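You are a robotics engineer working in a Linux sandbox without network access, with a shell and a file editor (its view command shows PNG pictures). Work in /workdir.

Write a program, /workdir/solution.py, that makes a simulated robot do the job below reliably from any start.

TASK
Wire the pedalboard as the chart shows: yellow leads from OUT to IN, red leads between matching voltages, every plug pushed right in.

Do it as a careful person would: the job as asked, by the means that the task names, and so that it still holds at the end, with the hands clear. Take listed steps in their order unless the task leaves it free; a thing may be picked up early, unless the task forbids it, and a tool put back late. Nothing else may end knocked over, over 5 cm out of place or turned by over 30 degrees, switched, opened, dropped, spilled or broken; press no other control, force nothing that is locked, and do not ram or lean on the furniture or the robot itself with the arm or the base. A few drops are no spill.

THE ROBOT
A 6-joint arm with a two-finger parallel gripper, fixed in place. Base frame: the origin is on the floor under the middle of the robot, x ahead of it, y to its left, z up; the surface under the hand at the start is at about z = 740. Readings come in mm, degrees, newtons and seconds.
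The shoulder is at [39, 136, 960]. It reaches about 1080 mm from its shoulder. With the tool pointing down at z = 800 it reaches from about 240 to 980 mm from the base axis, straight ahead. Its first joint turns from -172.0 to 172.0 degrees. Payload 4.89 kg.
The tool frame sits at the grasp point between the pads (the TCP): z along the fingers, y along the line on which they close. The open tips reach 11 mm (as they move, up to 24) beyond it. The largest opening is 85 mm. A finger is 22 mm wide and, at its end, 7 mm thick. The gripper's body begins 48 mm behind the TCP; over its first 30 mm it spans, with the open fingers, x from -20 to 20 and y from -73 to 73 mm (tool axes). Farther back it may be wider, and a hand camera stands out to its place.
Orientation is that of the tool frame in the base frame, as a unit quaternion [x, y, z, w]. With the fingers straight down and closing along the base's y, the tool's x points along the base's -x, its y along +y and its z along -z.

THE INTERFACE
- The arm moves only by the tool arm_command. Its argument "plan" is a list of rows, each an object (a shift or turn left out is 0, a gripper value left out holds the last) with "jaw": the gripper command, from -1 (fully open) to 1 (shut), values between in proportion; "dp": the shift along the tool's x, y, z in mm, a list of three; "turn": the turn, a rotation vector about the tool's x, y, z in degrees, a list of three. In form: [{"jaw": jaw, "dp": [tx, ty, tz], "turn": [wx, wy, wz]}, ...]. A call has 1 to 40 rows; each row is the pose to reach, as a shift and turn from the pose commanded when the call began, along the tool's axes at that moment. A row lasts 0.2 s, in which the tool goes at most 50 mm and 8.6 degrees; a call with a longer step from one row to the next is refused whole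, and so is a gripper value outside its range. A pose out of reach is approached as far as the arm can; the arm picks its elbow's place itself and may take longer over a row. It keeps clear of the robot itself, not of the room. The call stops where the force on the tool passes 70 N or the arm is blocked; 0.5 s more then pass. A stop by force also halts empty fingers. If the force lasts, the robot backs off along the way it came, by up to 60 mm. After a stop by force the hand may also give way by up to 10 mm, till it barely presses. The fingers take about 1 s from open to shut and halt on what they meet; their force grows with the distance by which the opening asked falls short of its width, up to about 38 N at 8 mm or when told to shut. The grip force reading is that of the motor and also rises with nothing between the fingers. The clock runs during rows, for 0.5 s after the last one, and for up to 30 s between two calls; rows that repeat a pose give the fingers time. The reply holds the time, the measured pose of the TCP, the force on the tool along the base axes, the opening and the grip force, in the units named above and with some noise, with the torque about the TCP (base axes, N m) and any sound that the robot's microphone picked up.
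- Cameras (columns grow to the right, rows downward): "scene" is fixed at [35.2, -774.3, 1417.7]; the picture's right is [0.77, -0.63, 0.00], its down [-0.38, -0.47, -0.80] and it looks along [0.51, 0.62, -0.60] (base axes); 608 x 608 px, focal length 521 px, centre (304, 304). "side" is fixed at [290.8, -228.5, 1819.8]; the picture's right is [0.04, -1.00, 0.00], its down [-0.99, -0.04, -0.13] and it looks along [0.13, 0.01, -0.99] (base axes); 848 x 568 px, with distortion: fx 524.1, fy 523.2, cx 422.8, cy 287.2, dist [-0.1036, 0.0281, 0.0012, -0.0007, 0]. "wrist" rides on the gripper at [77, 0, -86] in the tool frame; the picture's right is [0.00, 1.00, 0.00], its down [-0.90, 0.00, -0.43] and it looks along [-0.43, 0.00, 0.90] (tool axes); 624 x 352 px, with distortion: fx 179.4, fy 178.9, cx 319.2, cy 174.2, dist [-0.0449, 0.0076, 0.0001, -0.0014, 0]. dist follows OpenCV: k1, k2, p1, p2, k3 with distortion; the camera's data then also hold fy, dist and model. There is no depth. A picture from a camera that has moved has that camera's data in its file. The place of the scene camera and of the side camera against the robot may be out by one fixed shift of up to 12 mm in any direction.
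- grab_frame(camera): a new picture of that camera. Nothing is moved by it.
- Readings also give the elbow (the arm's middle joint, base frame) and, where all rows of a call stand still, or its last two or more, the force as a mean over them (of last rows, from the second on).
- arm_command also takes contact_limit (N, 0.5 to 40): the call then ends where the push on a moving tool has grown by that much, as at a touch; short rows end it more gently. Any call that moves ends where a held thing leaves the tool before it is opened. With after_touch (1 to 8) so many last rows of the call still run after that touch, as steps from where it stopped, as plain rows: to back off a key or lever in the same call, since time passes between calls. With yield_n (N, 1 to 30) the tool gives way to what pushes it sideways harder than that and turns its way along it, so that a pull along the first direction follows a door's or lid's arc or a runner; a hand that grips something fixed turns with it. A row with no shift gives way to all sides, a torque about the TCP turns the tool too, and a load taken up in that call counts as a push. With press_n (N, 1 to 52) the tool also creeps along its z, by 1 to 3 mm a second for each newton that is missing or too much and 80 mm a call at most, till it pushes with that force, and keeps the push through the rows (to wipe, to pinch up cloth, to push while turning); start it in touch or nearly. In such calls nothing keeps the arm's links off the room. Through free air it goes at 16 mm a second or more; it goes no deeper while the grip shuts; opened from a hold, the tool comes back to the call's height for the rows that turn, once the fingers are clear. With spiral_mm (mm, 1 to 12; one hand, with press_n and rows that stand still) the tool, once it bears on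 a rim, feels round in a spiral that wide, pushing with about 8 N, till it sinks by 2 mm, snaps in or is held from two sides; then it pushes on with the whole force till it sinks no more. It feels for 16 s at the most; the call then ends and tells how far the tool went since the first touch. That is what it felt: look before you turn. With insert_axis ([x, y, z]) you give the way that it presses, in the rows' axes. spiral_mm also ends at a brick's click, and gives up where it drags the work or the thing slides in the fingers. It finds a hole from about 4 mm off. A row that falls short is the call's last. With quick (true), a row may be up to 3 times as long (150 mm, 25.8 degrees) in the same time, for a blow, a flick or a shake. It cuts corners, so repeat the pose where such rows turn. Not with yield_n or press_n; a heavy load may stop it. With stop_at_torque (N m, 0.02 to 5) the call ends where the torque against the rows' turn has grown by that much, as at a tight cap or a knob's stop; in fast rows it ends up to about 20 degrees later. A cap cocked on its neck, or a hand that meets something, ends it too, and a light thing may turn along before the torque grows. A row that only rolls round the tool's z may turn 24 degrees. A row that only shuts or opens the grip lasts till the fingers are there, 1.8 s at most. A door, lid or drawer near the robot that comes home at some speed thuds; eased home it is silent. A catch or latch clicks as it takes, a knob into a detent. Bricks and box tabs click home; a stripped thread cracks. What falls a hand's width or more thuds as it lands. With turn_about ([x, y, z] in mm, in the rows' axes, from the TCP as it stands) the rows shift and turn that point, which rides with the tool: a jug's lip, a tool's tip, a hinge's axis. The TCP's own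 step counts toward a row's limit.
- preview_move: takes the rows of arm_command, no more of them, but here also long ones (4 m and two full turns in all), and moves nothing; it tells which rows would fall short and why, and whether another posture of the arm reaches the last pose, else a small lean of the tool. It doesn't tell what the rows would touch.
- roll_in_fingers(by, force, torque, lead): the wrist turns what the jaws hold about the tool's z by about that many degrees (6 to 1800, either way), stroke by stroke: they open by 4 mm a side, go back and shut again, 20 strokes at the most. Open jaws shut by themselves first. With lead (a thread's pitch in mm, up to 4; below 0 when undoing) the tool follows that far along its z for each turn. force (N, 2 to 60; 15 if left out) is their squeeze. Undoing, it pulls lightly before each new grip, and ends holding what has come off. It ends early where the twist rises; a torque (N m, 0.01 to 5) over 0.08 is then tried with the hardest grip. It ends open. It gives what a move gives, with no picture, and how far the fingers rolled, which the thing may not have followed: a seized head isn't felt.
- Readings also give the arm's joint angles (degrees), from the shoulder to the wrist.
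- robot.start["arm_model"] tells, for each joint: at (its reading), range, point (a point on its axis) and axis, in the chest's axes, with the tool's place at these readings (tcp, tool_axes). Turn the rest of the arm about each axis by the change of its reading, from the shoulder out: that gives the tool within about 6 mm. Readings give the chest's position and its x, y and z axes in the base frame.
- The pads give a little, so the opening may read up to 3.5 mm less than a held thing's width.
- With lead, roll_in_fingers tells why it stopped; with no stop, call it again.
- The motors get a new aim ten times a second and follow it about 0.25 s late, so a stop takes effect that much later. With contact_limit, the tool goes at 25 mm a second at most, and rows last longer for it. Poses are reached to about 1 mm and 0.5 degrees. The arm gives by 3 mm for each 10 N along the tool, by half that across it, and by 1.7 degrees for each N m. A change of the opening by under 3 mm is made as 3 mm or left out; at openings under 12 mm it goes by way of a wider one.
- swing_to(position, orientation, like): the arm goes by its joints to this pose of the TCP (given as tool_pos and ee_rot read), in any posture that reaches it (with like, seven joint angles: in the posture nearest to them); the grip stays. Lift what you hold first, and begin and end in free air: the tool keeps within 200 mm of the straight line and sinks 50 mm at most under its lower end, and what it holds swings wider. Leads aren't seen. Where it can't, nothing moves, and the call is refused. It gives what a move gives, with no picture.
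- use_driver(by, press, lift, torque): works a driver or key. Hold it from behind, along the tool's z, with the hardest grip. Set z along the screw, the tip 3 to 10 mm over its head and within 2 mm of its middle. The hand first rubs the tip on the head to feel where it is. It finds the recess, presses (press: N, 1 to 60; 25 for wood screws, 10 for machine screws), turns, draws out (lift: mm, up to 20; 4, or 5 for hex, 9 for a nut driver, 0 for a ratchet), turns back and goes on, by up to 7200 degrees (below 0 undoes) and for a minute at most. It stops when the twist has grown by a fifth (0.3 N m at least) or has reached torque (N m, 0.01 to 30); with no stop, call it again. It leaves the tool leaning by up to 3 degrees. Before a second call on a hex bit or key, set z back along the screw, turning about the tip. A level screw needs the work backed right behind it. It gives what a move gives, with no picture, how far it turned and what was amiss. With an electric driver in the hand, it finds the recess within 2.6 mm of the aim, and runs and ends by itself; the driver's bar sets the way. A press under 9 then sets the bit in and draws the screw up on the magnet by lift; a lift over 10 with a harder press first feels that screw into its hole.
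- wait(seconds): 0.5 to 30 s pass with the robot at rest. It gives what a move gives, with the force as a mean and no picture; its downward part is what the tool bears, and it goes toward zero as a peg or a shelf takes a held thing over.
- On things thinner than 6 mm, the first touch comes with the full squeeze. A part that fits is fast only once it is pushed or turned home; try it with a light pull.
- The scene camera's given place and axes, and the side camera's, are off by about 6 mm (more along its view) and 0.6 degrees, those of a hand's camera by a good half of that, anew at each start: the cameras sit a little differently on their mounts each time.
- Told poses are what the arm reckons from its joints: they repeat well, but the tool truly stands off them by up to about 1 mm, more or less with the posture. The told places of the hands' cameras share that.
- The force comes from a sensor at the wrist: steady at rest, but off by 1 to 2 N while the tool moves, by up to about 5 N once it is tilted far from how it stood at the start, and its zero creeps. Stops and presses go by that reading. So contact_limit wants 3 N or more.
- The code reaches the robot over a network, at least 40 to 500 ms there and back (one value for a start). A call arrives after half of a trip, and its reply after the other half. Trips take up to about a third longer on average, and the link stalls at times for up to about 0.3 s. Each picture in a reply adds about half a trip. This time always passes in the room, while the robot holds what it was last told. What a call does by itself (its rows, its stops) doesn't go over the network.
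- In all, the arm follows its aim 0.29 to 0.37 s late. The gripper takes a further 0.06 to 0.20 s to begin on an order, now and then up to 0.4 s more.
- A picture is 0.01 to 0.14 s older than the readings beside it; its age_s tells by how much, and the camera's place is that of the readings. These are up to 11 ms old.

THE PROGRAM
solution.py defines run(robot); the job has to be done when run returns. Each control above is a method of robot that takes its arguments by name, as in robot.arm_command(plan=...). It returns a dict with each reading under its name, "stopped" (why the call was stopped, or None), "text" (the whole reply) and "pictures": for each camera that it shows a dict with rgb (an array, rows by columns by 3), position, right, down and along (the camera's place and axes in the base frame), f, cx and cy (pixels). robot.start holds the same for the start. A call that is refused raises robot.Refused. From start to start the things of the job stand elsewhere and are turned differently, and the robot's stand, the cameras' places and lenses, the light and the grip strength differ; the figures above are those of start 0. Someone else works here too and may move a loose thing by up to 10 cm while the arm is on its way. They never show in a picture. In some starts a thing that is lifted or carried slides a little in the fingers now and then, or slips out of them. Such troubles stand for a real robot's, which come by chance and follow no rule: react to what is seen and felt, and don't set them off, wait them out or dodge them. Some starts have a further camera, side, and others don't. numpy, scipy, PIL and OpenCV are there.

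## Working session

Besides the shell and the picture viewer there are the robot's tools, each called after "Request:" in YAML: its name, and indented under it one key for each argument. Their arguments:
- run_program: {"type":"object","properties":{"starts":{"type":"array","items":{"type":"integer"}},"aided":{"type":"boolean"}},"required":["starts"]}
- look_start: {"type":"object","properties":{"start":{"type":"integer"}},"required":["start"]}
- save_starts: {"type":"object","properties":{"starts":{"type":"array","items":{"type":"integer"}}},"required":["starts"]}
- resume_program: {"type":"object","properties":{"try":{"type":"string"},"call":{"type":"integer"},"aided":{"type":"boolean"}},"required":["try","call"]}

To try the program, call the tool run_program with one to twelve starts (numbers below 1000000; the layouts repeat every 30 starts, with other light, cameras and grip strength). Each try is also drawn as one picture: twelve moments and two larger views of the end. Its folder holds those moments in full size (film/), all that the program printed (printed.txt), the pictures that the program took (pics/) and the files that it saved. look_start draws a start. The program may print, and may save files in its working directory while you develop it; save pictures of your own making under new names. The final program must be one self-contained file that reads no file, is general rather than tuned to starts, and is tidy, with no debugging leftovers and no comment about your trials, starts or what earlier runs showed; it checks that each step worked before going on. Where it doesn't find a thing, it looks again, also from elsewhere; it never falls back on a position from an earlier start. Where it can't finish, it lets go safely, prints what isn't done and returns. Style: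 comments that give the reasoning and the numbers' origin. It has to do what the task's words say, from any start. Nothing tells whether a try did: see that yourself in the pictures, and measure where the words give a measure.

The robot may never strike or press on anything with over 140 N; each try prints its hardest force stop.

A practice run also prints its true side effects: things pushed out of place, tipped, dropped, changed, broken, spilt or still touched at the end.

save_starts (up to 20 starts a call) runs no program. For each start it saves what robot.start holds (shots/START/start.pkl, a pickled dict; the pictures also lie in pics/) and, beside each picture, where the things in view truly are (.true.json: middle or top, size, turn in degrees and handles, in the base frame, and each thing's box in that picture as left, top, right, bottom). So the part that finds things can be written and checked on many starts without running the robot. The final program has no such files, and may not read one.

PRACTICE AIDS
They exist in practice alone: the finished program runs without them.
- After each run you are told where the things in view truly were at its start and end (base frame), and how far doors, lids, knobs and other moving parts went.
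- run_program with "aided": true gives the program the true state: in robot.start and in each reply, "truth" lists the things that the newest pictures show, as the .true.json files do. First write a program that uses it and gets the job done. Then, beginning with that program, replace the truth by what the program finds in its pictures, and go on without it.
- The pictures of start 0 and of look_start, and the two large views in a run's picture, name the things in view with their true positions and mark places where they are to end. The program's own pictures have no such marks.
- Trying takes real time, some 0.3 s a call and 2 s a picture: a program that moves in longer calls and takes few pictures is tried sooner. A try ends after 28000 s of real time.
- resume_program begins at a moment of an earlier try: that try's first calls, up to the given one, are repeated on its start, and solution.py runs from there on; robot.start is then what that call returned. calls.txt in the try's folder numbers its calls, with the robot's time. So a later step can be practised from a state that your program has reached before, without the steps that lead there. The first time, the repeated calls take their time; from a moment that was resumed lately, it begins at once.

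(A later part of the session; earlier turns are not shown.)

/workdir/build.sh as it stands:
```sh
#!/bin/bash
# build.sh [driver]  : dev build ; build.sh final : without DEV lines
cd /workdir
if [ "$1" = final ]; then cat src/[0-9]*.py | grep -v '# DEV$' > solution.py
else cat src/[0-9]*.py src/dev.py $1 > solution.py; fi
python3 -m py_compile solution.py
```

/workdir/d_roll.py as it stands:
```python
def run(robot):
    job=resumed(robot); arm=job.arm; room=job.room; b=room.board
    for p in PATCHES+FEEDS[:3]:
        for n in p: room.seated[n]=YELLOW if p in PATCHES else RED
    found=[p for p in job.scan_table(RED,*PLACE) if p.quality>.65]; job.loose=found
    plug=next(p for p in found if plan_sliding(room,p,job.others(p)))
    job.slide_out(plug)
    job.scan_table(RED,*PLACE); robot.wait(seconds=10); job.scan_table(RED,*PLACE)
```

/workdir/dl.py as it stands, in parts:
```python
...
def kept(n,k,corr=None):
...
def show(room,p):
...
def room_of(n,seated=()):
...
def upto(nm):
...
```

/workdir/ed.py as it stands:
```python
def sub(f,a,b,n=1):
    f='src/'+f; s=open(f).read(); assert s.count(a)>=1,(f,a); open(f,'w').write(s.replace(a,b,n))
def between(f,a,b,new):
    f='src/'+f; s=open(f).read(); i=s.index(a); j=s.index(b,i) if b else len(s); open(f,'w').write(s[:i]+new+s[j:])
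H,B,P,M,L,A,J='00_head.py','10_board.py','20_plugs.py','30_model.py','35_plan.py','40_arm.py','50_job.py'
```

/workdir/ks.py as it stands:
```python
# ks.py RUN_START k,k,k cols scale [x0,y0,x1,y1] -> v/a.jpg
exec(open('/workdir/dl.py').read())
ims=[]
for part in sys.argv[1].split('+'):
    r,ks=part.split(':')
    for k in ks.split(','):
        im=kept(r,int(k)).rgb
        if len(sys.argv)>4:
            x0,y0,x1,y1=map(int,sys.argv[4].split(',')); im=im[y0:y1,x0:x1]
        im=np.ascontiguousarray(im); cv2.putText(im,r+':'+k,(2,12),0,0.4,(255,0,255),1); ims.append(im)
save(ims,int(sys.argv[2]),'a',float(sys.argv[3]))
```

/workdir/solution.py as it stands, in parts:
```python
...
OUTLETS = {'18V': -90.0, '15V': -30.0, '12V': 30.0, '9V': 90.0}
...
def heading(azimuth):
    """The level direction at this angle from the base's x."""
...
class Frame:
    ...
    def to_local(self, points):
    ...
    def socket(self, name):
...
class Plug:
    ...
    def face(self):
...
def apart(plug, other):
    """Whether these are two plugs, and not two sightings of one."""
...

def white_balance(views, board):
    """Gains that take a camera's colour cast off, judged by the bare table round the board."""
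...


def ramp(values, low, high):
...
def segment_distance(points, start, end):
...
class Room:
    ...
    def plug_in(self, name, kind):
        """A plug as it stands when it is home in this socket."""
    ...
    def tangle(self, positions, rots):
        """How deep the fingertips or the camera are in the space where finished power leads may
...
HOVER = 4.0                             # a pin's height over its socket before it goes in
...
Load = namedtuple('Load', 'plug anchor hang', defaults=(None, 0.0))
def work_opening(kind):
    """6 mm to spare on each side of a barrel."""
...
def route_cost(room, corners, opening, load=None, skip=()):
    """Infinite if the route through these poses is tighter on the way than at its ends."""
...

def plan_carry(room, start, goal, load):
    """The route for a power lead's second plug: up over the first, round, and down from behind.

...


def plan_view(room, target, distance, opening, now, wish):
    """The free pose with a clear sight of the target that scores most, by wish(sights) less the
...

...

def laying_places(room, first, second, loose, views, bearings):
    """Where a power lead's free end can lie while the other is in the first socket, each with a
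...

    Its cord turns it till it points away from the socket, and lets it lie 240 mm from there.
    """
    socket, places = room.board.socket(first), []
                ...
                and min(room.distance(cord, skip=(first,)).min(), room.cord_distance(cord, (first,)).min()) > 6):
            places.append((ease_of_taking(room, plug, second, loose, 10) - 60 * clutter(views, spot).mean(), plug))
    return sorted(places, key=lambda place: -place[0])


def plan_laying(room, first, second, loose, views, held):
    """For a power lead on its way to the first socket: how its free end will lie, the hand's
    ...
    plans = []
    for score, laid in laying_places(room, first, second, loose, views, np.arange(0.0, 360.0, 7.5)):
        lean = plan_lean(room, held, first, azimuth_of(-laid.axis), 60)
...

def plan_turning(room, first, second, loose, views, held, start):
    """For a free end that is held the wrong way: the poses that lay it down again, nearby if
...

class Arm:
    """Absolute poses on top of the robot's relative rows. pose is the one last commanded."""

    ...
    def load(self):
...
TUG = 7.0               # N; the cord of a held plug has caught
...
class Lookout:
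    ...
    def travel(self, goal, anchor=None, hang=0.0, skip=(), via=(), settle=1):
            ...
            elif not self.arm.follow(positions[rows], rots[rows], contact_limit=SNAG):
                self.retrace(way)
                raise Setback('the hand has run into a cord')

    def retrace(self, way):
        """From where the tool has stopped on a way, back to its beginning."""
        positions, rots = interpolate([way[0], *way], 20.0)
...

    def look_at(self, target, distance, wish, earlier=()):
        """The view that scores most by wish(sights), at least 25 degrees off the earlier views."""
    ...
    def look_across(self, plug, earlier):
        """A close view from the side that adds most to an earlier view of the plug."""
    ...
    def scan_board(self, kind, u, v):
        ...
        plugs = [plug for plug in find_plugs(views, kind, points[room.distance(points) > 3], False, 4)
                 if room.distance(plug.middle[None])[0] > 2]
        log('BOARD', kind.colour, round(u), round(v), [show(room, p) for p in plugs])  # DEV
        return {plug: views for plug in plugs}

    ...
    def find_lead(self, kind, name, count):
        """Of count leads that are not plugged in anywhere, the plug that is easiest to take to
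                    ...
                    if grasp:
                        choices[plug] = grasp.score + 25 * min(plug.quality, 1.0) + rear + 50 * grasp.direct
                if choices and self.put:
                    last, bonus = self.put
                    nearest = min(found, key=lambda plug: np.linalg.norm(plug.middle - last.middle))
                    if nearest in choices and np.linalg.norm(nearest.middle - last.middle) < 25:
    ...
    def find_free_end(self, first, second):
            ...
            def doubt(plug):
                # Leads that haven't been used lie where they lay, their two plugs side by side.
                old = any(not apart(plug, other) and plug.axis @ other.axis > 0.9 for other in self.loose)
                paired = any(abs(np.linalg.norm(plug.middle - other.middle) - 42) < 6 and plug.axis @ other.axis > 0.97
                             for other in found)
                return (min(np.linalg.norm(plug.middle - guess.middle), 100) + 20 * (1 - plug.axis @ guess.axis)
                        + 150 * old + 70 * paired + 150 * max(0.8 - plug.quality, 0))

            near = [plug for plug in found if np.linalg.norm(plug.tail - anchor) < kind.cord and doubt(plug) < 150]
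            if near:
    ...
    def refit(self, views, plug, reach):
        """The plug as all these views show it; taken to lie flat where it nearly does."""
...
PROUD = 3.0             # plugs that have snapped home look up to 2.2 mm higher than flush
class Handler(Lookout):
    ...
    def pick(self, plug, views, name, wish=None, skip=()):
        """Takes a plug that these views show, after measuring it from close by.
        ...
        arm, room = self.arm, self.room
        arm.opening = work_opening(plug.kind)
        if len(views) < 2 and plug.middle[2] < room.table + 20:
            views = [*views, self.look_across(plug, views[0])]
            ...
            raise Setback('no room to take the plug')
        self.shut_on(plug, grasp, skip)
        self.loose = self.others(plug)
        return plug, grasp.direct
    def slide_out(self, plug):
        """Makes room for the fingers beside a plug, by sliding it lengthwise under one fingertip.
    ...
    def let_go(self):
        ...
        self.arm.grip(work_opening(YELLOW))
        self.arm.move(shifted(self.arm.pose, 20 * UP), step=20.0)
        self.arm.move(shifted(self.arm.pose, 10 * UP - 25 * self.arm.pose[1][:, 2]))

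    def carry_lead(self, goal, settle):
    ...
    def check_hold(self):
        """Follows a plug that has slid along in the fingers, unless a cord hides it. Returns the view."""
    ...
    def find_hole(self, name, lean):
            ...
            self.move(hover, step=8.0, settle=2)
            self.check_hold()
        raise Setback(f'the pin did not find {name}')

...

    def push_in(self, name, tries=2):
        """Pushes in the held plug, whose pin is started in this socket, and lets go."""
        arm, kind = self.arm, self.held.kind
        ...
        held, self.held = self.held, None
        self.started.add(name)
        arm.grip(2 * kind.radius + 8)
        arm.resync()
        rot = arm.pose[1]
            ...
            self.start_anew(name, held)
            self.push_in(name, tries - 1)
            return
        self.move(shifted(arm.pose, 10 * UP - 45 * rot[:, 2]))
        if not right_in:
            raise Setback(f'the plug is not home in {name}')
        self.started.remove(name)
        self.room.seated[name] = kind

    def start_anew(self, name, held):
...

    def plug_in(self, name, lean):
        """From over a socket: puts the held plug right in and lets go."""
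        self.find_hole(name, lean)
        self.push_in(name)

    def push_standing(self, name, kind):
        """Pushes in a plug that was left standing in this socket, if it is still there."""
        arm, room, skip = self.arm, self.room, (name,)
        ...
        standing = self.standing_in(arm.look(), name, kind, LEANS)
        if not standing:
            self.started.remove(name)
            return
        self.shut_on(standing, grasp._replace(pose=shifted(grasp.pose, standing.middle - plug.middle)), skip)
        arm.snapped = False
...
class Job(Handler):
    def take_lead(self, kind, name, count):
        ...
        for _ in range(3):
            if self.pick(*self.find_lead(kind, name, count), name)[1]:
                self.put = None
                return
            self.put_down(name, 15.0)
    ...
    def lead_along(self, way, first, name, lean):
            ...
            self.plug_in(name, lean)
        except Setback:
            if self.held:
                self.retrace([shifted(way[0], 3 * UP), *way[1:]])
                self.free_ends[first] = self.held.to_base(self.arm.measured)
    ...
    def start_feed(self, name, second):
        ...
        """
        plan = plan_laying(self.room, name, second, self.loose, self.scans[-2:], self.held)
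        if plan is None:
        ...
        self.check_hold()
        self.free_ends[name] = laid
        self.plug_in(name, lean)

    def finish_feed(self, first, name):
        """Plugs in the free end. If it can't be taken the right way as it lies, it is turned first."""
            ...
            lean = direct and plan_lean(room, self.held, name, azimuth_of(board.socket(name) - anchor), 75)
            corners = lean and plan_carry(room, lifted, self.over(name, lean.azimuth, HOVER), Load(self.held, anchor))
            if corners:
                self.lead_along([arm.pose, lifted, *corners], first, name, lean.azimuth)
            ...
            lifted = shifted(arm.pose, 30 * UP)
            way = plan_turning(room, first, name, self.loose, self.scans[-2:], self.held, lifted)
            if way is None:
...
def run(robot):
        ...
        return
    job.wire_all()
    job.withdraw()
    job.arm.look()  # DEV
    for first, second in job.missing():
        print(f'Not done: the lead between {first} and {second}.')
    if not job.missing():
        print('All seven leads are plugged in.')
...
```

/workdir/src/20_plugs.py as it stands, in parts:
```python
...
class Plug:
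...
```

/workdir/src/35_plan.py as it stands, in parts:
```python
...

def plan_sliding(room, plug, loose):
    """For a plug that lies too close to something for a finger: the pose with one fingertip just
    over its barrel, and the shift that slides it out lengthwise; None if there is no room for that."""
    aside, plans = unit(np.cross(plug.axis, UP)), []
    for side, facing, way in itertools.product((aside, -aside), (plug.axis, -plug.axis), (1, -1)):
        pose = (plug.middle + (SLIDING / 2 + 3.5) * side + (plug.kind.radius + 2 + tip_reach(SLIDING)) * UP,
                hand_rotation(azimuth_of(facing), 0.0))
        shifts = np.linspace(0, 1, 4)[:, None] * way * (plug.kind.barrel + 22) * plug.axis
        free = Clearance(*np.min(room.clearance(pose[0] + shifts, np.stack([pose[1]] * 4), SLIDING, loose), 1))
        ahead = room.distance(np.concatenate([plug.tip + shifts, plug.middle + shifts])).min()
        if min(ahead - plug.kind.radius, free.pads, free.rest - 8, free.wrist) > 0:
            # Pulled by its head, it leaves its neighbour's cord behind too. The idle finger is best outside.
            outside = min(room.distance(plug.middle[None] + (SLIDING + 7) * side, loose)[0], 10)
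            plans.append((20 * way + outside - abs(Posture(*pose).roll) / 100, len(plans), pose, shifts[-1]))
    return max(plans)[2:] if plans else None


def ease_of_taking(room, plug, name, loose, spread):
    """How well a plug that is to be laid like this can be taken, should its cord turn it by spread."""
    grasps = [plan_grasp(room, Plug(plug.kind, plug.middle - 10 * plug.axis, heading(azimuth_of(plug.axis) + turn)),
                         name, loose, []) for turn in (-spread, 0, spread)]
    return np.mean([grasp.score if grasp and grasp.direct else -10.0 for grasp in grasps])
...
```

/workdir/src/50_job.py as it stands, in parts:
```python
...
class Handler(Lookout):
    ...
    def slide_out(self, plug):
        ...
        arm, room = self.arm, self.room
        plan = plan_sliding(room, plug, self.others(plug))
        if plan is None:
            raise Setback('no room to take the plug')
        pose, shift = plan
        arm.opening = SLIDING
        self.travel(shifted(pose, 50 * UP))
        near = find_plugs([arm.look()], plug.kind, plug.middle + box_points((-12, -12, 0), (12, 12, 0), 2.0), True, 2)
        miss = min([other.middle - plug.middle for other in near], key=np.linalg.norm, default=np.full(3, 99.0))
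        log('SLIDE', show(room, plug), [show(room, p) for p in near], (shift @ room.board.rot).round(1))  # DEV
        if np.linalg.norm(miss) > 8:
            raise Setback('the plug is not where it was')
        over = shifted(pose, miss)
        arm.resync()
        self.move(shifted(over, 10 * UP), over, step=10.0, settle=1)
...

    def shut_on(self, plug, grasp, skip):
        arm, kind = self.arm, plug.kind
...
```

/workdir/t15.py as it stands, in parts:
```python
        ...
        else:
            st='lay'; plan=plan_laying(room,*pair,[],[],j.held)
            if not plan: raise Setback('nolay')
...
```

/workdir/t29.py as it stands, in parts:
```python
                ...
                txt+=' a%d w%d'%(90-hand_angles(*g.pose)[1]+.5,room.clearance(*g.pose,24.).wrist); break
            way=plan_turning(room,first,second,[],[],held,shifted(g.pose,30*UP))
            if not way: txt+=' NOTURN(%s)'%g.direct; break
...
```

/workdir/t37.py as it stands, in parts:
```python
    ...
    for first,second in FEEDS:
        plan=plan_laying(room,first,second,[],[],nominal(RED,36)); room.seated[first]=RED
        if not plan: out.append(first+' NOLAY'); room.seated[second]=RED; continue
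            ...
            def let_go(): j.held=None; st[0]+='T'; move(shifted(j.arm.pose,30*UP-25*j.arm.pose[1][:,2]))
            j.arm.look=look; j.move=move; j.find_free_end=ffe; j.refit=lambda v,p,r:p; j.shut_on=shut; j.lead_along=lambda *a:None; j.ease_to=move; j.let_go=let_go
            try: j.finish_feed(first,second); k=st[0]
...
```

Request:
resume_program:
  try: "025_start104"
  call: 410

```text
start 104: the program ran to its end; ended at 772 s after 14 calls; force stops 0; side effects: none; picture: runs/029_start104/film.png
truly, at the start (base frame, mm): yellow patch lead middle [624.0, -540.0, 744.0]; yellow patch plug middle [601.0, -460.0, 747.0], turned 22.0 degrees; yellow patch plug middle [643.0, -459.0, 747.0], turned 165.0 degrees; yellow patch lead middle [713.0, -524.0, 744.0]; yellow patch plug middle [704.0, -442.0, 747.0], turned 12.0 degrees; yellow patch plug middle [745.0, -448.0, 747.0], turned 155.0 degrees; yellow patch lead middle [802.0, -522.0, 744.0]; yellow patch plug middle [825.0, -442.0, 747.0], turned -11.0 degrees; yellow patch plug middle [861.0, -464.0, 747.0], turned 132.0 degrees; red power lead middle [637.0, 216.0, 742.0]; red power plug middle [589.0, 133.0, 746.0], turned -3.0 degrees; red power plug middle [628.0, 120.0, 746.0], turned 152.0 degrees; red power lead middle [713.0, 269.0, 744.0]; red power plug middle [679.0, 181.0, 747.0], turned -178.0 degrees; red power plug middle [696.0, 180.0, 746.0], turned 175.0 degrees; red power lead middle [745.0, 249.0, 745.0]
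truly, at the end (base frame, mm): yellow patch lead middle [783.0, -47.0, 891.0]; yellow patch plug middle [776.0, -69.0, 811.0], turned 0.0 degrees; yellow patch plug middle [781.0, -25.0, 811.0], turned -1.0 degrees; yellow patch lead middle [766.0, -152.0, 889.0]; yellow patch plug middle [763.0, -175.0, 811.0], turned 0.0 degrees; yellow patch plug middle [768.0, -129.0, 811.0], turned 0.0 degrees; yellow patch lead middle [757.0, -256.0, 891.0]; yellow patch plug middle [750.0, -279.0, 811.0], turned 10.0 degrees; yellow patch plug middle [755.0, -234.0, 811.0], turned 0.0 degrees; red power lead middle [828.0, -88.0, 873.0]; red power plug middle [838.0, -191.0, 819.0], turned -129.0 degrees; red power plug middle [785.0, 5.0, 819.0], turned 178.0 degrees; red power lead middle [694.0, 238.0, 745.0]; red power plug middle [669.0, 148.0, 747.0], turned -176.0 degrees; red power plug middle [696.0, 148.0, 746.0], turned -168.0 degrees; red power lead middle [786.0, -112.0, 846.0]
```

```bash
cd /workdir; cat runs/029_start104/log.txt | sed 's/([0-9.]*\/[0-9.]*) //' | cut -c1-200; python3 ks.py 29_104:2,3,4,5 4 1.2 170,60,470,280
```

```text
   t746 2r  p [690.2, 244.2, 882.6] F [0.2, -0.2, 0.4] w 23.6 e0.8/0.34 
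   k001 wrist
SCAN red -320 -115 ['(-319 -123 -59.5 az257 el0 q0.95)', '(-321 -108 -59.5 az273 el0 q0.86)']
   t748 5r  p [666.0, 184.5, 828.7] F [0.1, 0.1, 0.5] w 26.8 e0.9/0.12 
   k002 wrist
SLIDE (-319 -123 -59.5 az257 el0 q0.95) ['(-321 -123 -59.5 az257 el0 q0.94)', '(-322 -110 -59.5 az279 el0 q0.77)'] [ 46.7 -11.    0. ]
   t750 7r  p [665.2, 187.2, 777.3] F [0.4, -0.3, 0.7] w 26.8 e0.9/0.05 
   t755 20r {'press_n': 4.0} p [649.6, 142.1, 775.3] F [0.7, 1.9, 5.0] w 26.8 e0.0/0.00 
   k003 wrist
   t757 5r  p [648.8, 141.3, 816.1] F [0.4, -0.6, -0.2] w 26.8 e1.9/0.47 
   t758 3r  p [648.8, 141.4, 815.9] F [0.4, -0.6, -0.2] w 26.8 e2.1/0.47 
RESYNC [-0.5 -0.4 -2. ]
   t760 4r  p [705.9, 242.6, 884.0] F [0.7, -0.6, 0.5] w 26.8 e1.1/0.25 
   k004 wrist
SCAN red -320 -115 ['(-289 -104 -59.5 az287 el0 q1.04)', '(-285 -131 -59.5 az257 el0 q1.02)']
   t772 2r  p [706.3, 241.5, 883.1] F [0.4, -0.6, 0.3] w 26.8 e0.6/0.34 
   k005 wrist
SCAN red -320 -115 ['(-289 -104 -59.5 az287 el0 q1.02)', '(-286 -131 -59.5 az257 el0 q1.02)']
(264, 1440, 3)
```

View /workdir/v/a.jpg

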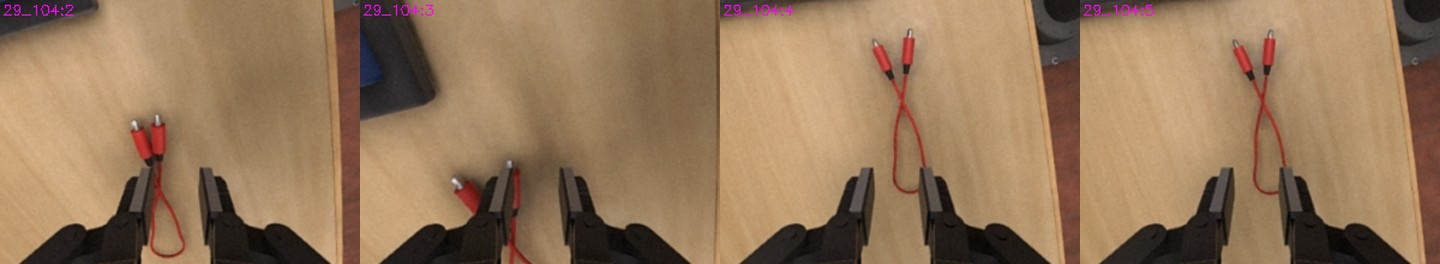

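```bash
cd /workdir; python3 - <<'E'
from ed import *
between(L,"def plan_sliding(","def ease_of_taking(",'''def plan_sliding(room, plug, loose):
    """For a plug that lies too close to something for a finger: poses that slide it out under one
    fingertip, lengthwise and on an arc; None if there is no room for that."""
    aside, plans = unit(np.cross(UP, plug.axis)), []
    for side, way, facing in grid((1, -1), (1, -1), (0, 180)):
        centre = plug.middle + 80 * side * aside
        turns = Rotation.from_rotvec(side * way * np.linspace(0, 40, 5)[:, None] * UP, degrees=True).as_matrix()
        # The plug lags a little behind the finger. The idle finger is on the inside of the arc.
        start = (plug.middle - 4 * way * plug.axis + (SLIDING / 2 + 3.5) * side * aside
                 + (plug.kind.radius + 2 + tip_reach(SLIDING)) * UP)
        poses = centre + turns @ (start - centre), turns @ hand_rotation(azimuth_of(plug.axis) + facing, 0.0)
        free = Clearance(*np.min(room.clearance(*poses, SLIDING), 1))
        ends = np.array([plug.tip, plug.middle, plug.tail]) - centre
        gap = room.distance(centre + ends @ turns[-1].T, loose).min() - plug.kind.radius
        if min(gap, free.pads, free.rest - 8, free.wrist) > 0 and np.ptp(Posture(*poses).roll) < 90:
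            # Pulled by its head, it leaves its neighbour's cord behind too.
            plans.append((min(gap, 25) + 8 * way - abs(Posture(*poses).roll[0]) / 100, len(plans), list(zip(*poses))))
    return max(plans)[2] if plans else None


''')
sub(J,'''        plan = plan_sliding(room, plug, self.others(plug))
        if plan is None:
            raise Setback('no room to take the plug')
        pose, shift = plan
        arm.opening = SLIDING
        self.travel(shifted(pose, 50 * UP))
''','''        way = plan_sliding(room, plug, self.others(plug))
        if way is None:
            raise Setback('no room to take the plug')
        arm.opening = SLIDING
        self.travel(shifted(way[0], 50 * UP))
''')
sub(J,", (shift @ room.board.rot).round(1))  # DEV",", ((way[-1][0] - way[0][0]) @ room.board.rot).round(1))  # DEV")
between(J,"        over = shifted(pose, miss)\n","    def shut_on(",'''        way = [shifted(pose, miss) for pose in way]
        arm.resync()
        self.move(shifted(way[0], 10 * UP), way[0], step=10.0, settle=1)
        self.move(*[way[0]] * 5, *way, step=4.0, settle=1, press_n=4.0)
        arm.look()  # DEV
        self.move(shifted(way[-1], 40 * UP), step=10.0)

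''')
E
(cat pre95.py; echo "PLACE=(-210,125)"; cat d_roll.py) > d_x.py; ./build.sh d_x.py
```

```text
(no output)
```

Request:
resume_program:
  try: "025_start95"
  call: 436

```text
start 95: the program ran to its end; ended at 897 s after 15 calls; force stops 0; side effects: none; picture: runs/030_start95/film.png
truly, at the start (base frame, mm): yellow patch lead middle [620.0, -406.0, 744.0]; yellow patch plug middle [576.0, -335.0, 747.0], turned 37.0 degrees; yellow patch plug middle [616.0, -323.0, 747.0], turned -180.0 degrees; yellow patch lead middle [674.0, -384.0, 744.0]; yellow patch plug middle [665.0, -302.0, 747.0], turned 11.0 degrees; yellow patch plug middle [707.0, -308.0, 747.0], turned 154.0 degrees; yellow patch lead middle [803.0, -422.0, 744.0]; yellow patch plug middle [766.0, -347.0, 747.0], turned 31.0 degrees; yellow patch plug middle [808.0, -339.0, 747.0], turned 174.0 degrees; red power lead middle [584.0, 359.0, 742.0]; red power plug middle [551.0, 268.0, 746.0], turned 5.0 degrees; red power plug middle [593.0, 263.0, 746.0], turned 159.0 degrees; red power lead middle [650.0, 381.0, 742.0]; red power plug middle [635.0, 286.0, 746.0], turned 15.0 degrees; red power plug middle [677.0, 288.0, 746.0], turned 170.0 degrees; red power lead middle [878.0, 286.0, 744.0]
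truly, at the end (base frame, mm): yellow patch lead middle [682.0, 97.0, 891.0]; yellow patch plug middle [675.0, 75.0, 811.0], turned 3.0 degrees; yellow patch plug middle [681.0, 119.0, 811.0], turned -2.0 degrees; yellow patch lead middle [668.0, -7.0, 891.0]; yellow patch plug middle [661.0, -31.0, 811.0], turned 5.0 degrees; yellow patch plug middle [667.0, 15.0, 811.0], turned -1.0 degrees; yellow patch lead middle [653.0, -112.0, 891.0]; yellow patch plug middle [646.0, -135.0, 811.0], turned 8.0 degrees; yellow patch plug middle [652.0, -90.0, 811.0], turned 0.0 degrees; red power lead middle [678.0, 51.0, 849.0]; red power plug middle [736.0, -48.0, 819.0], turned -114.0 degrees; red power plug middle [685.0, 149.0, 819.0], turned -26.0 degrees; red power lead middle [740.0, 72.0, 846.0]; red power plug middle [672.0, 45.0, 821.0], turned 146.0 degrees; red power plug middle [744.0, 11.0, 819.0], turned -105.0 degrees; red power lead middle [789.0, 249.0, 742.0]
```

```bash
cd /workdir; cat runs/030_start95/log.txt | sed 's/([0-9.]*\/[0-9.]*) //' | cut -c1-200; python3 ks.py 30_95:2,3,4,5 4 1.2 170,60,470,280
```

```text
   t864 4r  p [783.4, 238.9, 883.5] F [0.0, -0.1, 0.0] w 23.5 e1.1/0.22 
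   k001 wrist
SCAN red -210 125 ['(-214 130 -59.5 az298 el0 q0.82)', '(-207 119 -59.5 az308 el0 q0.80)']
   t870 21r  p [829.1, 201.7, 833.8] F [-0.2, 1.7, 0.0] w 26.9 e0.7/0.29 
   t872 4r  p [835.2, 196.2, 826.9] F [-0.1, 0.6, 0.3] w 26.9 e0.4/0.43 
   k002 wrist
SLIDE (-214 130 -59.5 az298 el0 q0.82) ['(-207 119 -59.5 az308 el0 q0.85)', '(-214 130 -59.5 az298 el0 q0.81)'] [31.2 30.3  0. ]
   t874 6r  p [835.3, 196.3, 777.4] F [0.2, 0.2, 0.1] w 26.9 e0.6/0.40 
   t879 19r {'press_n': 4.0} p [861.6, 161.7, 774.8] F [-0.8, 2.2, 3.7] w 26.9 e0.0/0.00 
   k003 wrist
   t881 5r  p [860.8, 160.3, 815.9] F [0.1, -0.4, -0.9] w 26.9 e1.5/0.31 
   t882 3r  p [860.9, 160.4, 815.9] F [0.0, -0.3, -0.7] w 26.9 e1.5/0.31 
RESYNC [-0.1 -0.3 -1.4]
   t884 3r  p [838.6, 169.4, 894.9] F [0.2, 0.4, -0.7] w 26.9 e0.4/0.37 
   k004 wrist
SCAN red -210 125 ['(-189 151 -59.5 az303 el0 q0.90)', '(-196 126 -59.5 az319 el0 q0.81)', '(-87 105 -59.5 az118 el0 q0.54)']
   t897 2r  p [838.7, 169.4, 894.7] F [0.2, 0.0, -0.7] w 26.9 e0.3/0.37 
   k005 wrist
SCAN red -210 125 ['(-189 151 -59.5 az303 el0 q0.91)', '(-196 126 -59.5 az319 el0 q0.82)', '(-87 105 -59.5 az118 el0 q0.52)']
(264, 1440, 3)
```

View /workdir/v/a.jpg

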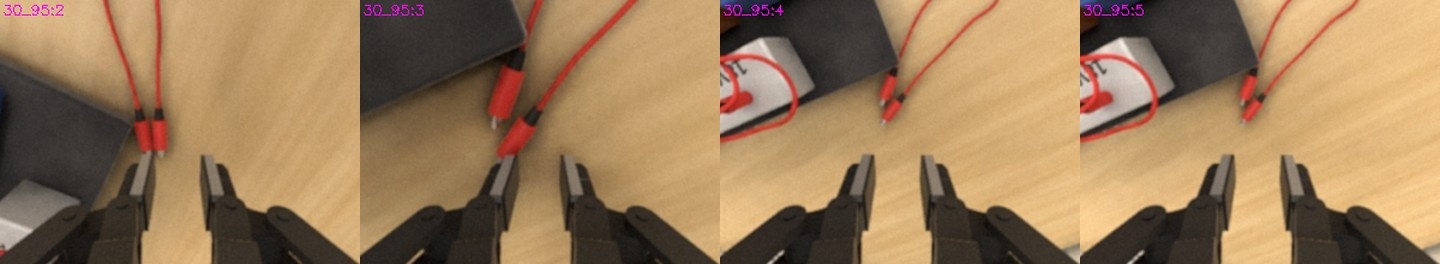

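```bash
cd /workdir; cat > t40.py <<'E'
exec(open('dl.py').read())
room=room_of('25_95',upto('9V')); view=kept('30_95',5); b=room.board
pts=b.to_base(box_points((-260,70,-59.5),(-140,200,-59.5),2.5)); pts=pts[room.distance(pts)>3]
P=find_plugs([view],RED,pts,True)
for p in P:
    o=[q for q in P if q is not p]; g=plan_grasp(room,p,'9V',o,[view])
    print(show(room,p), g and (round(g.score,1),g.direct,hand_angles(*g.pose).round(),((g.pose[0]-p.middle)@g.pose[1][:,1]).round(1)), bool(plan_sliding(room,p,o)))
E
python3 t40.py; diff -rq src src_v6
```

```text
(-189 151 -59.5 az303 el0 q0.92) (np.float64(-1.9), False, array([115.,  35.,   0.]), np.float64(-4.5)) True
(-196 126 -59.5 az319 el0 q0.81) None True
Files src/20_plugs.py and src_v6/20_plugs.py differ
Files src/35_plan.py and src_v6/35_plan.py differ
Files src/50_job.py and src_v6/50_job.py differ
```

```bash
cd /workdir; python3 - <<'E'
from ed import *
# --- exceptions
sub(A,'''class Arm:
''','''class Caught(Exception):
    """The hand is caught in a cord, and could get free only by tearing at it."""


class Arm:
''')
# --- plugs: paired
sub(P,'''def white_balance(''','''def paired(plug, other):
    """Whether these lie as the two plugs of a lead that hasn't been touched: level, 42 mm apart."""
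    offset = other.middle - plug.middle
    return abs(np.linalg.norm(offset) - 42) < 5 and abs(offset @ plug.axis) < 10 and plug.axis @ other.axis > 0.97


def white_balance(''')
sub(J,'''                paired = any(abs(np.linalg.norm(plug.middle - other.middle) - 42) < 6 and plug.axis @ other.axis > 0.97
                             for other in found)
                return (min(np.linalg.norm(plug.middle - guess.middle), 100) + 20 * (1 - plug.axis @ guess.axis)
                        + 150 * old + 70 * paired + 150 * max(0.8 - plug.quality, 0))
''','''                return (min(np.linalg.norm(plug.middle - guess.middle), 100) + 20 * (1 - plug.axis @ guess.axis)
                        + 150 * old + 70 * any(paired(plug, other) for other in found)
                        + 150 * max(0.8 - plug.quality, 0))
''')
sub(J,"                # Leads that haven't been used lie where they lay, their two plugs side by side.\n","                # Leads that haven't been used lie where they lay.\n")
# --- laying by geometry
sub(L,"def laying_places(room, first, second, loose, views, bearings):","def laying_places(room, first, second, loose, bearings):")
sub(L,'''    Its cord turns it till it points away from the socket, and lets it lie 240 mm from there.
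''','''    Its cord turns it till it points away from the socket, and lets it lie 240 mm from there,
    give or take 40 mm. So it is kept away from the loose plugs and the cords behind them.
''')
sub(L,'''            places.append((ease_of_taking(room, plug, second, loose, 10) - 60 * clutter(views, spot).mean(), plug))
''','''            crowding = sum(ramp(segment_distance(spot, other.tip, other.tail - 110 * other.axis), 45, 5).mean()
                           for other in loose)
            places.append((ease_of_taking(room, plug, second, [], 10) - 14 * crowding, plug))
''')
sub(L,"def plan_laying(room, first, second, loose, views, held):","def plan_laying(room, first, second, loose, held):")
sub(L,"laying_places(room, first, second, loose, views, np.arange","laying_places(room, first, second, loose, np.arange")
sub(L,"def plan_turning(room, first, second, loose, views, held, start):","def plan_turning(room, first, second, loose, held, start):")
sub(L,"laying_places(room, first, second, loose, views, bearing","laying_places(room, first, second, loose, bearing")
sub(J,"plan_laying(self.room, name, second, self.loose, self.scans[-2:], self.held)","plan_laying(self.room, name, second, self.loose, self.held)")
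sub(J,"plan_turning(room, first, name, self.loose, self.scans[-2:], self.held, lifted)","plan_turning(room, first, name, self.loose, self.held, lifted)")
sub(J,'''            if self.pick(*self.find_lead(kind, name, count), name)[1]:
                self.put = None
''','''            plug, direct = self.pick(*self.find_lead(kind, name, count), name)
            partners = [other for other in self.loose if paired(plug, other)]
            if len(partners) == 1:
                self.loose.remove(partners[0])
            if direct:
                self.put = None
''')
# --- sweep
between(L,"def plan_carry(","def plan_view(",'''def plan_carry(room, start, goal, load, sweep):
    """The route for a power lead's second plug: up over the first, round, and down from behind.

    A slack cord beside a leaning hand catches on the fingers' knuckles. So the hand stays upright,
    with the cord hanging below it, until the cord's other end is at its back.

    An earlier lead may stand in a loop that reaches 45 mm past a pedal's jack, and the fingers would
    press it under the plug. With sweep they come down in front of it, and push it back.
    """
    first, last = hand_angles(*start), hand_angles(*goal)
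    u, v, _ = room.board.to_local([load.anchor, goal[0]]).T
    for front, height, pitch in grid((60, 45, 30, 0) if sweep else (0,), (255, 220, 185), (10, 0, -12)):
        apex = room.board.to_base([u[0], v[0], height])
        behind = room.board.to_base([u.mean(), v.max() + 20, 175.0])
        low = shifted(goal, front * (0.1 * UP - room.board.v))
        corners = [start, (apex, hand_rotation(first[0], pitch)), (apex, hand_rotation(last[0], pitch)),
                   (behind, hand_rotation(last[0], min(pitch, last[1] / 2))), shifted(low, 100 * UP),
                   *[low] * bool(front), goal]
        if np.isfinite(route_cost(room, corners, 12.0, load)):
            return corners[1:]
    return None


''')
sub(J,'''            corners = lean and plan_carry(room, lifted, self.over(name, lean.azimuth, HOVER), Load(self.held, anchor))
''','''            hover = lean and self.over(name, lean.azimuth, HOVER)
            corners = lean and plan_carry(room, lifted, hover, Load(self.held, anchor),
                                          name not in OUTLETS and room.tangle(*hover) > 0)
''')
# --- snags
sub(J,'''                self.retrace(way)
                raise Setback('the hand has run into a cord')
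''','''                self.retrace(way)
                if not self.held:
                    self.work_free()
                raise Setback('the hand has run into a cord')
''')
sub(J,'''    def look_at(self, target, distance, wish, earlier=()):''','''    def work_free(self):
        """Takes the empty hand up out of the loops of cord. One that lies over the camera holds it
        down; then the hand slips out sideways first, best with the fingers leading."""
        arm, room, held_down = self.arm, self.room, False
        start = arm.pose
        if room.tangle(*start) <= 0:
            return
        for reach, turn in ((0, 0), (100, 180), (70, 90), (70, 270), (100, 135), (100, 225), (70, 0)):
            low = shifted(start, -0.15 * reach * UP)
            out = shifted(low, reach * (heading(hand_angles(*start)[0] + turn) + 0.3 * UP))
            way = [start, low, out, shifted(out, max(room.board.origin[2] + 190 - out[0][2], 0.0) * UP)]
            if np.isfinite(route_cost(room, way, arm.opening)):
                log('FREE', reach, turn)  # DEV
                if arm.move(*way[1:], step=20.0, contact_limit=TUG):
                    return
                self.retrace(way)
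                held_down = True
        if held_down:
            raise Caught

    def back_off(self, *shifts):
        """Moves the empty hand away from what it has let go of, without tearing at any cord."""
        start = self.arm.pose
        way = [shifted(start, shift) for shift in shifts]
        if not self.arm.move(*way, step=20.0, contact_limit=TUG):
            self.work_free()

    def look_at(self, target, distance, wish, earlier=()):''')
sub(J,'''        self.arm.move(shifted(self.arm.pose, 20 * UP), step=20.0)
        self.arm.move(shifted(self.arm.pose, 10 * UP - 25 * self.arm.pose[1][:, 2]))
''','''        self.back_off(20 * UP, 30 * UP - 25 * self.arm.pose[1][:, 2])
''')
sub(J,'''        self.move(shifted(arm.pose, 10 * UP - 45 * rot[:, 2]))
        if not right_in:
            raise Setback(f'the plug is not home in {name}')
        self.started.remove(name)
        self.room.seated[name] = kind
''','''        if right_in:
            self.started.remove(name)
            self.room.seated[name] = kind
        self.back_off(*(exit_way or [10 * UP - 45 * rot[:, 2]]))
        if not right_in:
            raise Setback(f'the plug is not home in {name}')
''')
sub(J,'''    def push_in(self, name, tries=2):
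        """Pushes in the held plug, whose pin is started in this socket, and lets go."""''','''    def push_in(self, name, exit_way=(), tries=2):
        """Pushes in the held plug, whose pin is started in this socket, lets go and backs off: by the
        shifts of exit_way, or else along the fingers."""''')
sub(J,"            self.push_in(name, tries - 1)\n","            self.push_in(name, exit_way, tries - 1)\n")
sub(J,'''    def plug_in(self, name, lean):
        """From over a socket: puts the held plug right in and lets go."""
        self.find_hole(name, lean)
        self.push_in(name)
''','''    def plug_in(self, name, lean, exit_way=()):
        """From over a socket: puts the held plug right in and lets go."""
        self.find_hole(name, lean)
        self.push_in(name, exit_way)
''')
sub(J,'''        self.free_ends[name] = laid
        self.plug_in(name, lean)
''','''        self.free_ends[name] = laid
        # Coming down aslant, the camera may slip under an earlier lead. The same way leads out again.
        self.plug_in(name, lean, [30 * UP, 30 * UP + way[-3][0] - way[-2][0]])
''')
sub(J,'''            self.check_hold()
            if self.pin_offset(name)[2] > -2.0:''','''            with suppress(Setback):     # with its pin in the socket, it can't be askew
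                self.check_hold()
            if self.pin_offset(name)[2] > -2.0:''')
# --- pick with sliding
between(J,"        arm.opening = work_opening(plug.kind)\n        if len(views) < 2","        self.shut_on(plug, grasp, skip)\n",'''        arm.opening, lying = work_opening(plug.kind), plug.middle[2] < room.table + 20
        grasp = plan_grasp(room, plug, name, self.others(plug), views, wish, skip)
        if grasp and lying and len(views) < 2:
            views = [*views, self.look_across(plug, views[0])]
            plug = self.refit(views, plug, 8.0)
            grasp = plan_grasp(room, plug, name, self.others(plug), views, wish, skip)
        if grasp:
            self.travel(shifted(grasp.pose, grasp.approach), skip=skip)
            views = [*views, arm.look()]
            plug = self.refit(views, plug, 5.0)
            grasp = plan_grasp(room, plug, name, self.others(plug), views, azimuth_of(grasp.pose[1][:, 0]), skip)
        if not grasp:
            if lying:
                self.slide_out(plug)
            raise Setback('there was no room to take the plug')
''')
sub(J,'''        if way is None:
            raise Setback('no room to take the plug')
        arm.opening = SLIDING''','''        if way is None:
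            return
        arm.opening = SLIDING''')
sub(J,'''                        choices[plug] = grasp.score + 25 * min(plug.quality, 1.0) + rear + 50 * grasp.direct
''','''                        choices[plug] = grasp.score + 25 * min(plug.quality, 1.0) + rear + 50 * grasp.direct
                    elif index and plan_sliding(self.room, plug, self.others(plug)):
                        choices[plug] = min(self.room.distance(plug.middle[None])[0], 40.0) - 200
''')
sub(J,'''                 if room.distance(plug.middle[None])[0] > 2]
''','''                 if room.distance(plug.middle[None])[0] > 2
                 and all(np.linalg.norm((plug.middle - room.board.socket(name))[:2]) > 11 for name in room.seated)]
''')
# --- inspection
sub(J,'''        """Pushes in a plug that was left standing in this socket, if it is still there."""''','''        """Pushes in the plug in this socket, if a close look shows it standing proud there."""''')
sub(J,'''        if not standing:
            self.started.remove(name)
            return
''','''        if not standing or (name in room.seated and standing.face[2] < room.board.origin[2] + PROUD):
            self.started.discard(name)
            return
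        room.seated.pop(name, None)
        self.started.add(name)
''')
sub(J,'''                self.started.add(name)
                del room.seated[name]
            elif name not in lowest''','''                try:
                    self.push_standing(name, room.seated[name])
                except Setback:
                    self.let_go()
            elif name not in lowest''')
sub(J,'''        except Setback:
            self.arm.shift(max(self.room.board.origin[2] + 200 - self.arm.pose[0][2], 0.0) * UP)
''','''        except Setback:
            self.back_off(max(self.room.board.origin[2] + 200 - self.arm.pose[0][2], 0.0) * UP)
''')
sub(J,'''    job.wire_all()
    job.withdraw()
''','''    try:
        job.wire_all()
        job.withdraw()
    except Caught:
        print('Stopped: the hand is caught in a cord.')
''')
E
sed -i 's/plan_laying(room,first,second,\[\],\[\],/plan_laying(room,first,second,[],/; s/plan_turning(room,first,second,\[\],\[\],/plan_turning(room,first,second,[],/; s/plan_laying(room,\*pair,\[\],\[\],/plan_laying(room,*pair,[],/' t37.py t29.py t15.py
sed -i 's/j.lead_along=lambda \*a:None/j.lead_along=lambda way,first,name,lean:st.__setitem__(0,st[0]+(" front%d"%np.linalg.norm((way[-2][0]-way[-1][0])[:2]) if name=="TREMOLO DC" else "")); j.slide_out=lambda p:st.__setitem__(0,st[0]+"S%s"%bool(plan_sliding(room,p,[])))/' t37.py
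./build.sh d_none.py; python3 -m pyflakes solution.py 2>/dev/null | head; (python3 t37.py 0 20 > o0.txt 2>&1 & python3 t37.py 1 20 > o1.txt 2>&1; wait); cat o0.txt o1.txt
```

```text
{'vg': 83, 'vg front30': 4, 'vg front60': 12, 'vgTvg': 6, 'vg front59': 10, 'vg front45': 4}
5 TREMOLO DC vSFalse there was no room to take the plug (-72 288 -59.5 az3 el0 q1.00)
23 DRIVE DC vSFalse there was no room to take the plug (-147 300 -59.5 az19 el0 q1.00) | TREMOLO DC vSTrue there was no room to take the plug (-149 278 -59.5 az32 el0 q1.00)
{'vg': 83, 'vg front45': 2, 'vgTvg': 6, 'vg front60': 18, 'vg front59': 5, 'fail': 3, 'vgTvg front60': 1, 'vg front0': 2}
```

```bash
cd /workdir && cp -r src src_v7 && ls && wc -l src/*.py && cat build.sh
```

```text
__pycache__
boards.pkl
build.sh
cam.py
d_force.py
d_lay.py
d_none.py
d_res.py
d_roll.py
d_seat.py
d_survey.py
d_x.py
dl.py
drops.pkl
e1.py
e2.py
e3.py
e4.py
e5.py
e6.py
ed.py
ev.py
holds.pkl
ks.py
leads.pkl
lg.py
lib0.py
m.py
m2.py
m3.py
m4.py
mkres.py
mont.py
o0.txt
o1.txt
pics
pre104.py
pre2.py
pre25.py
pre81.py
pre95.py
runs
shots
solution.py
src
src_v1
src_v2
src_v3
src_v4
src_v5
src_v6
src_v7
start0
t1.py
t10.py
t11.py
t12.py
t13.py
t14.py
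t15.py
t16.py
t17.py
t18.py
t19.py
t2.py
t20.py
t21.py
t22.py
t23.py
t24.py
t25.py
t26.py
t27.py
t28.py
t29.py
t3.py
t30.py
t31.py
t32.py
t33.py
t34.py
t35.py
t36.py
t37.py
t38.py
t38b.py
t39.py
t4.py
t40.py
t5.py
t6.py
t7.py
t8.py
t9.py
v
   108 src/00_head.py
   212 src/10_board.py
   339 src/20_plugs.py
   243 src/30_model.py
   322 src/35_plan.py
   108 src/40_arm.py
   870 src/50_job.py
    35 src/dev.py
  2237 total
#!/bin/bash
# build.sh [driver]  : dev build ; build.sh final : without DEV lines
cd /workdir
if [ "$1" = final ]; then cat src/[0-9]*.py | grep -v '# DEV$' > solution.py
else cat src/[0-9]*.py src/dev.py $1 > solution.py; fi
python3 -m py_compile solution.py
```

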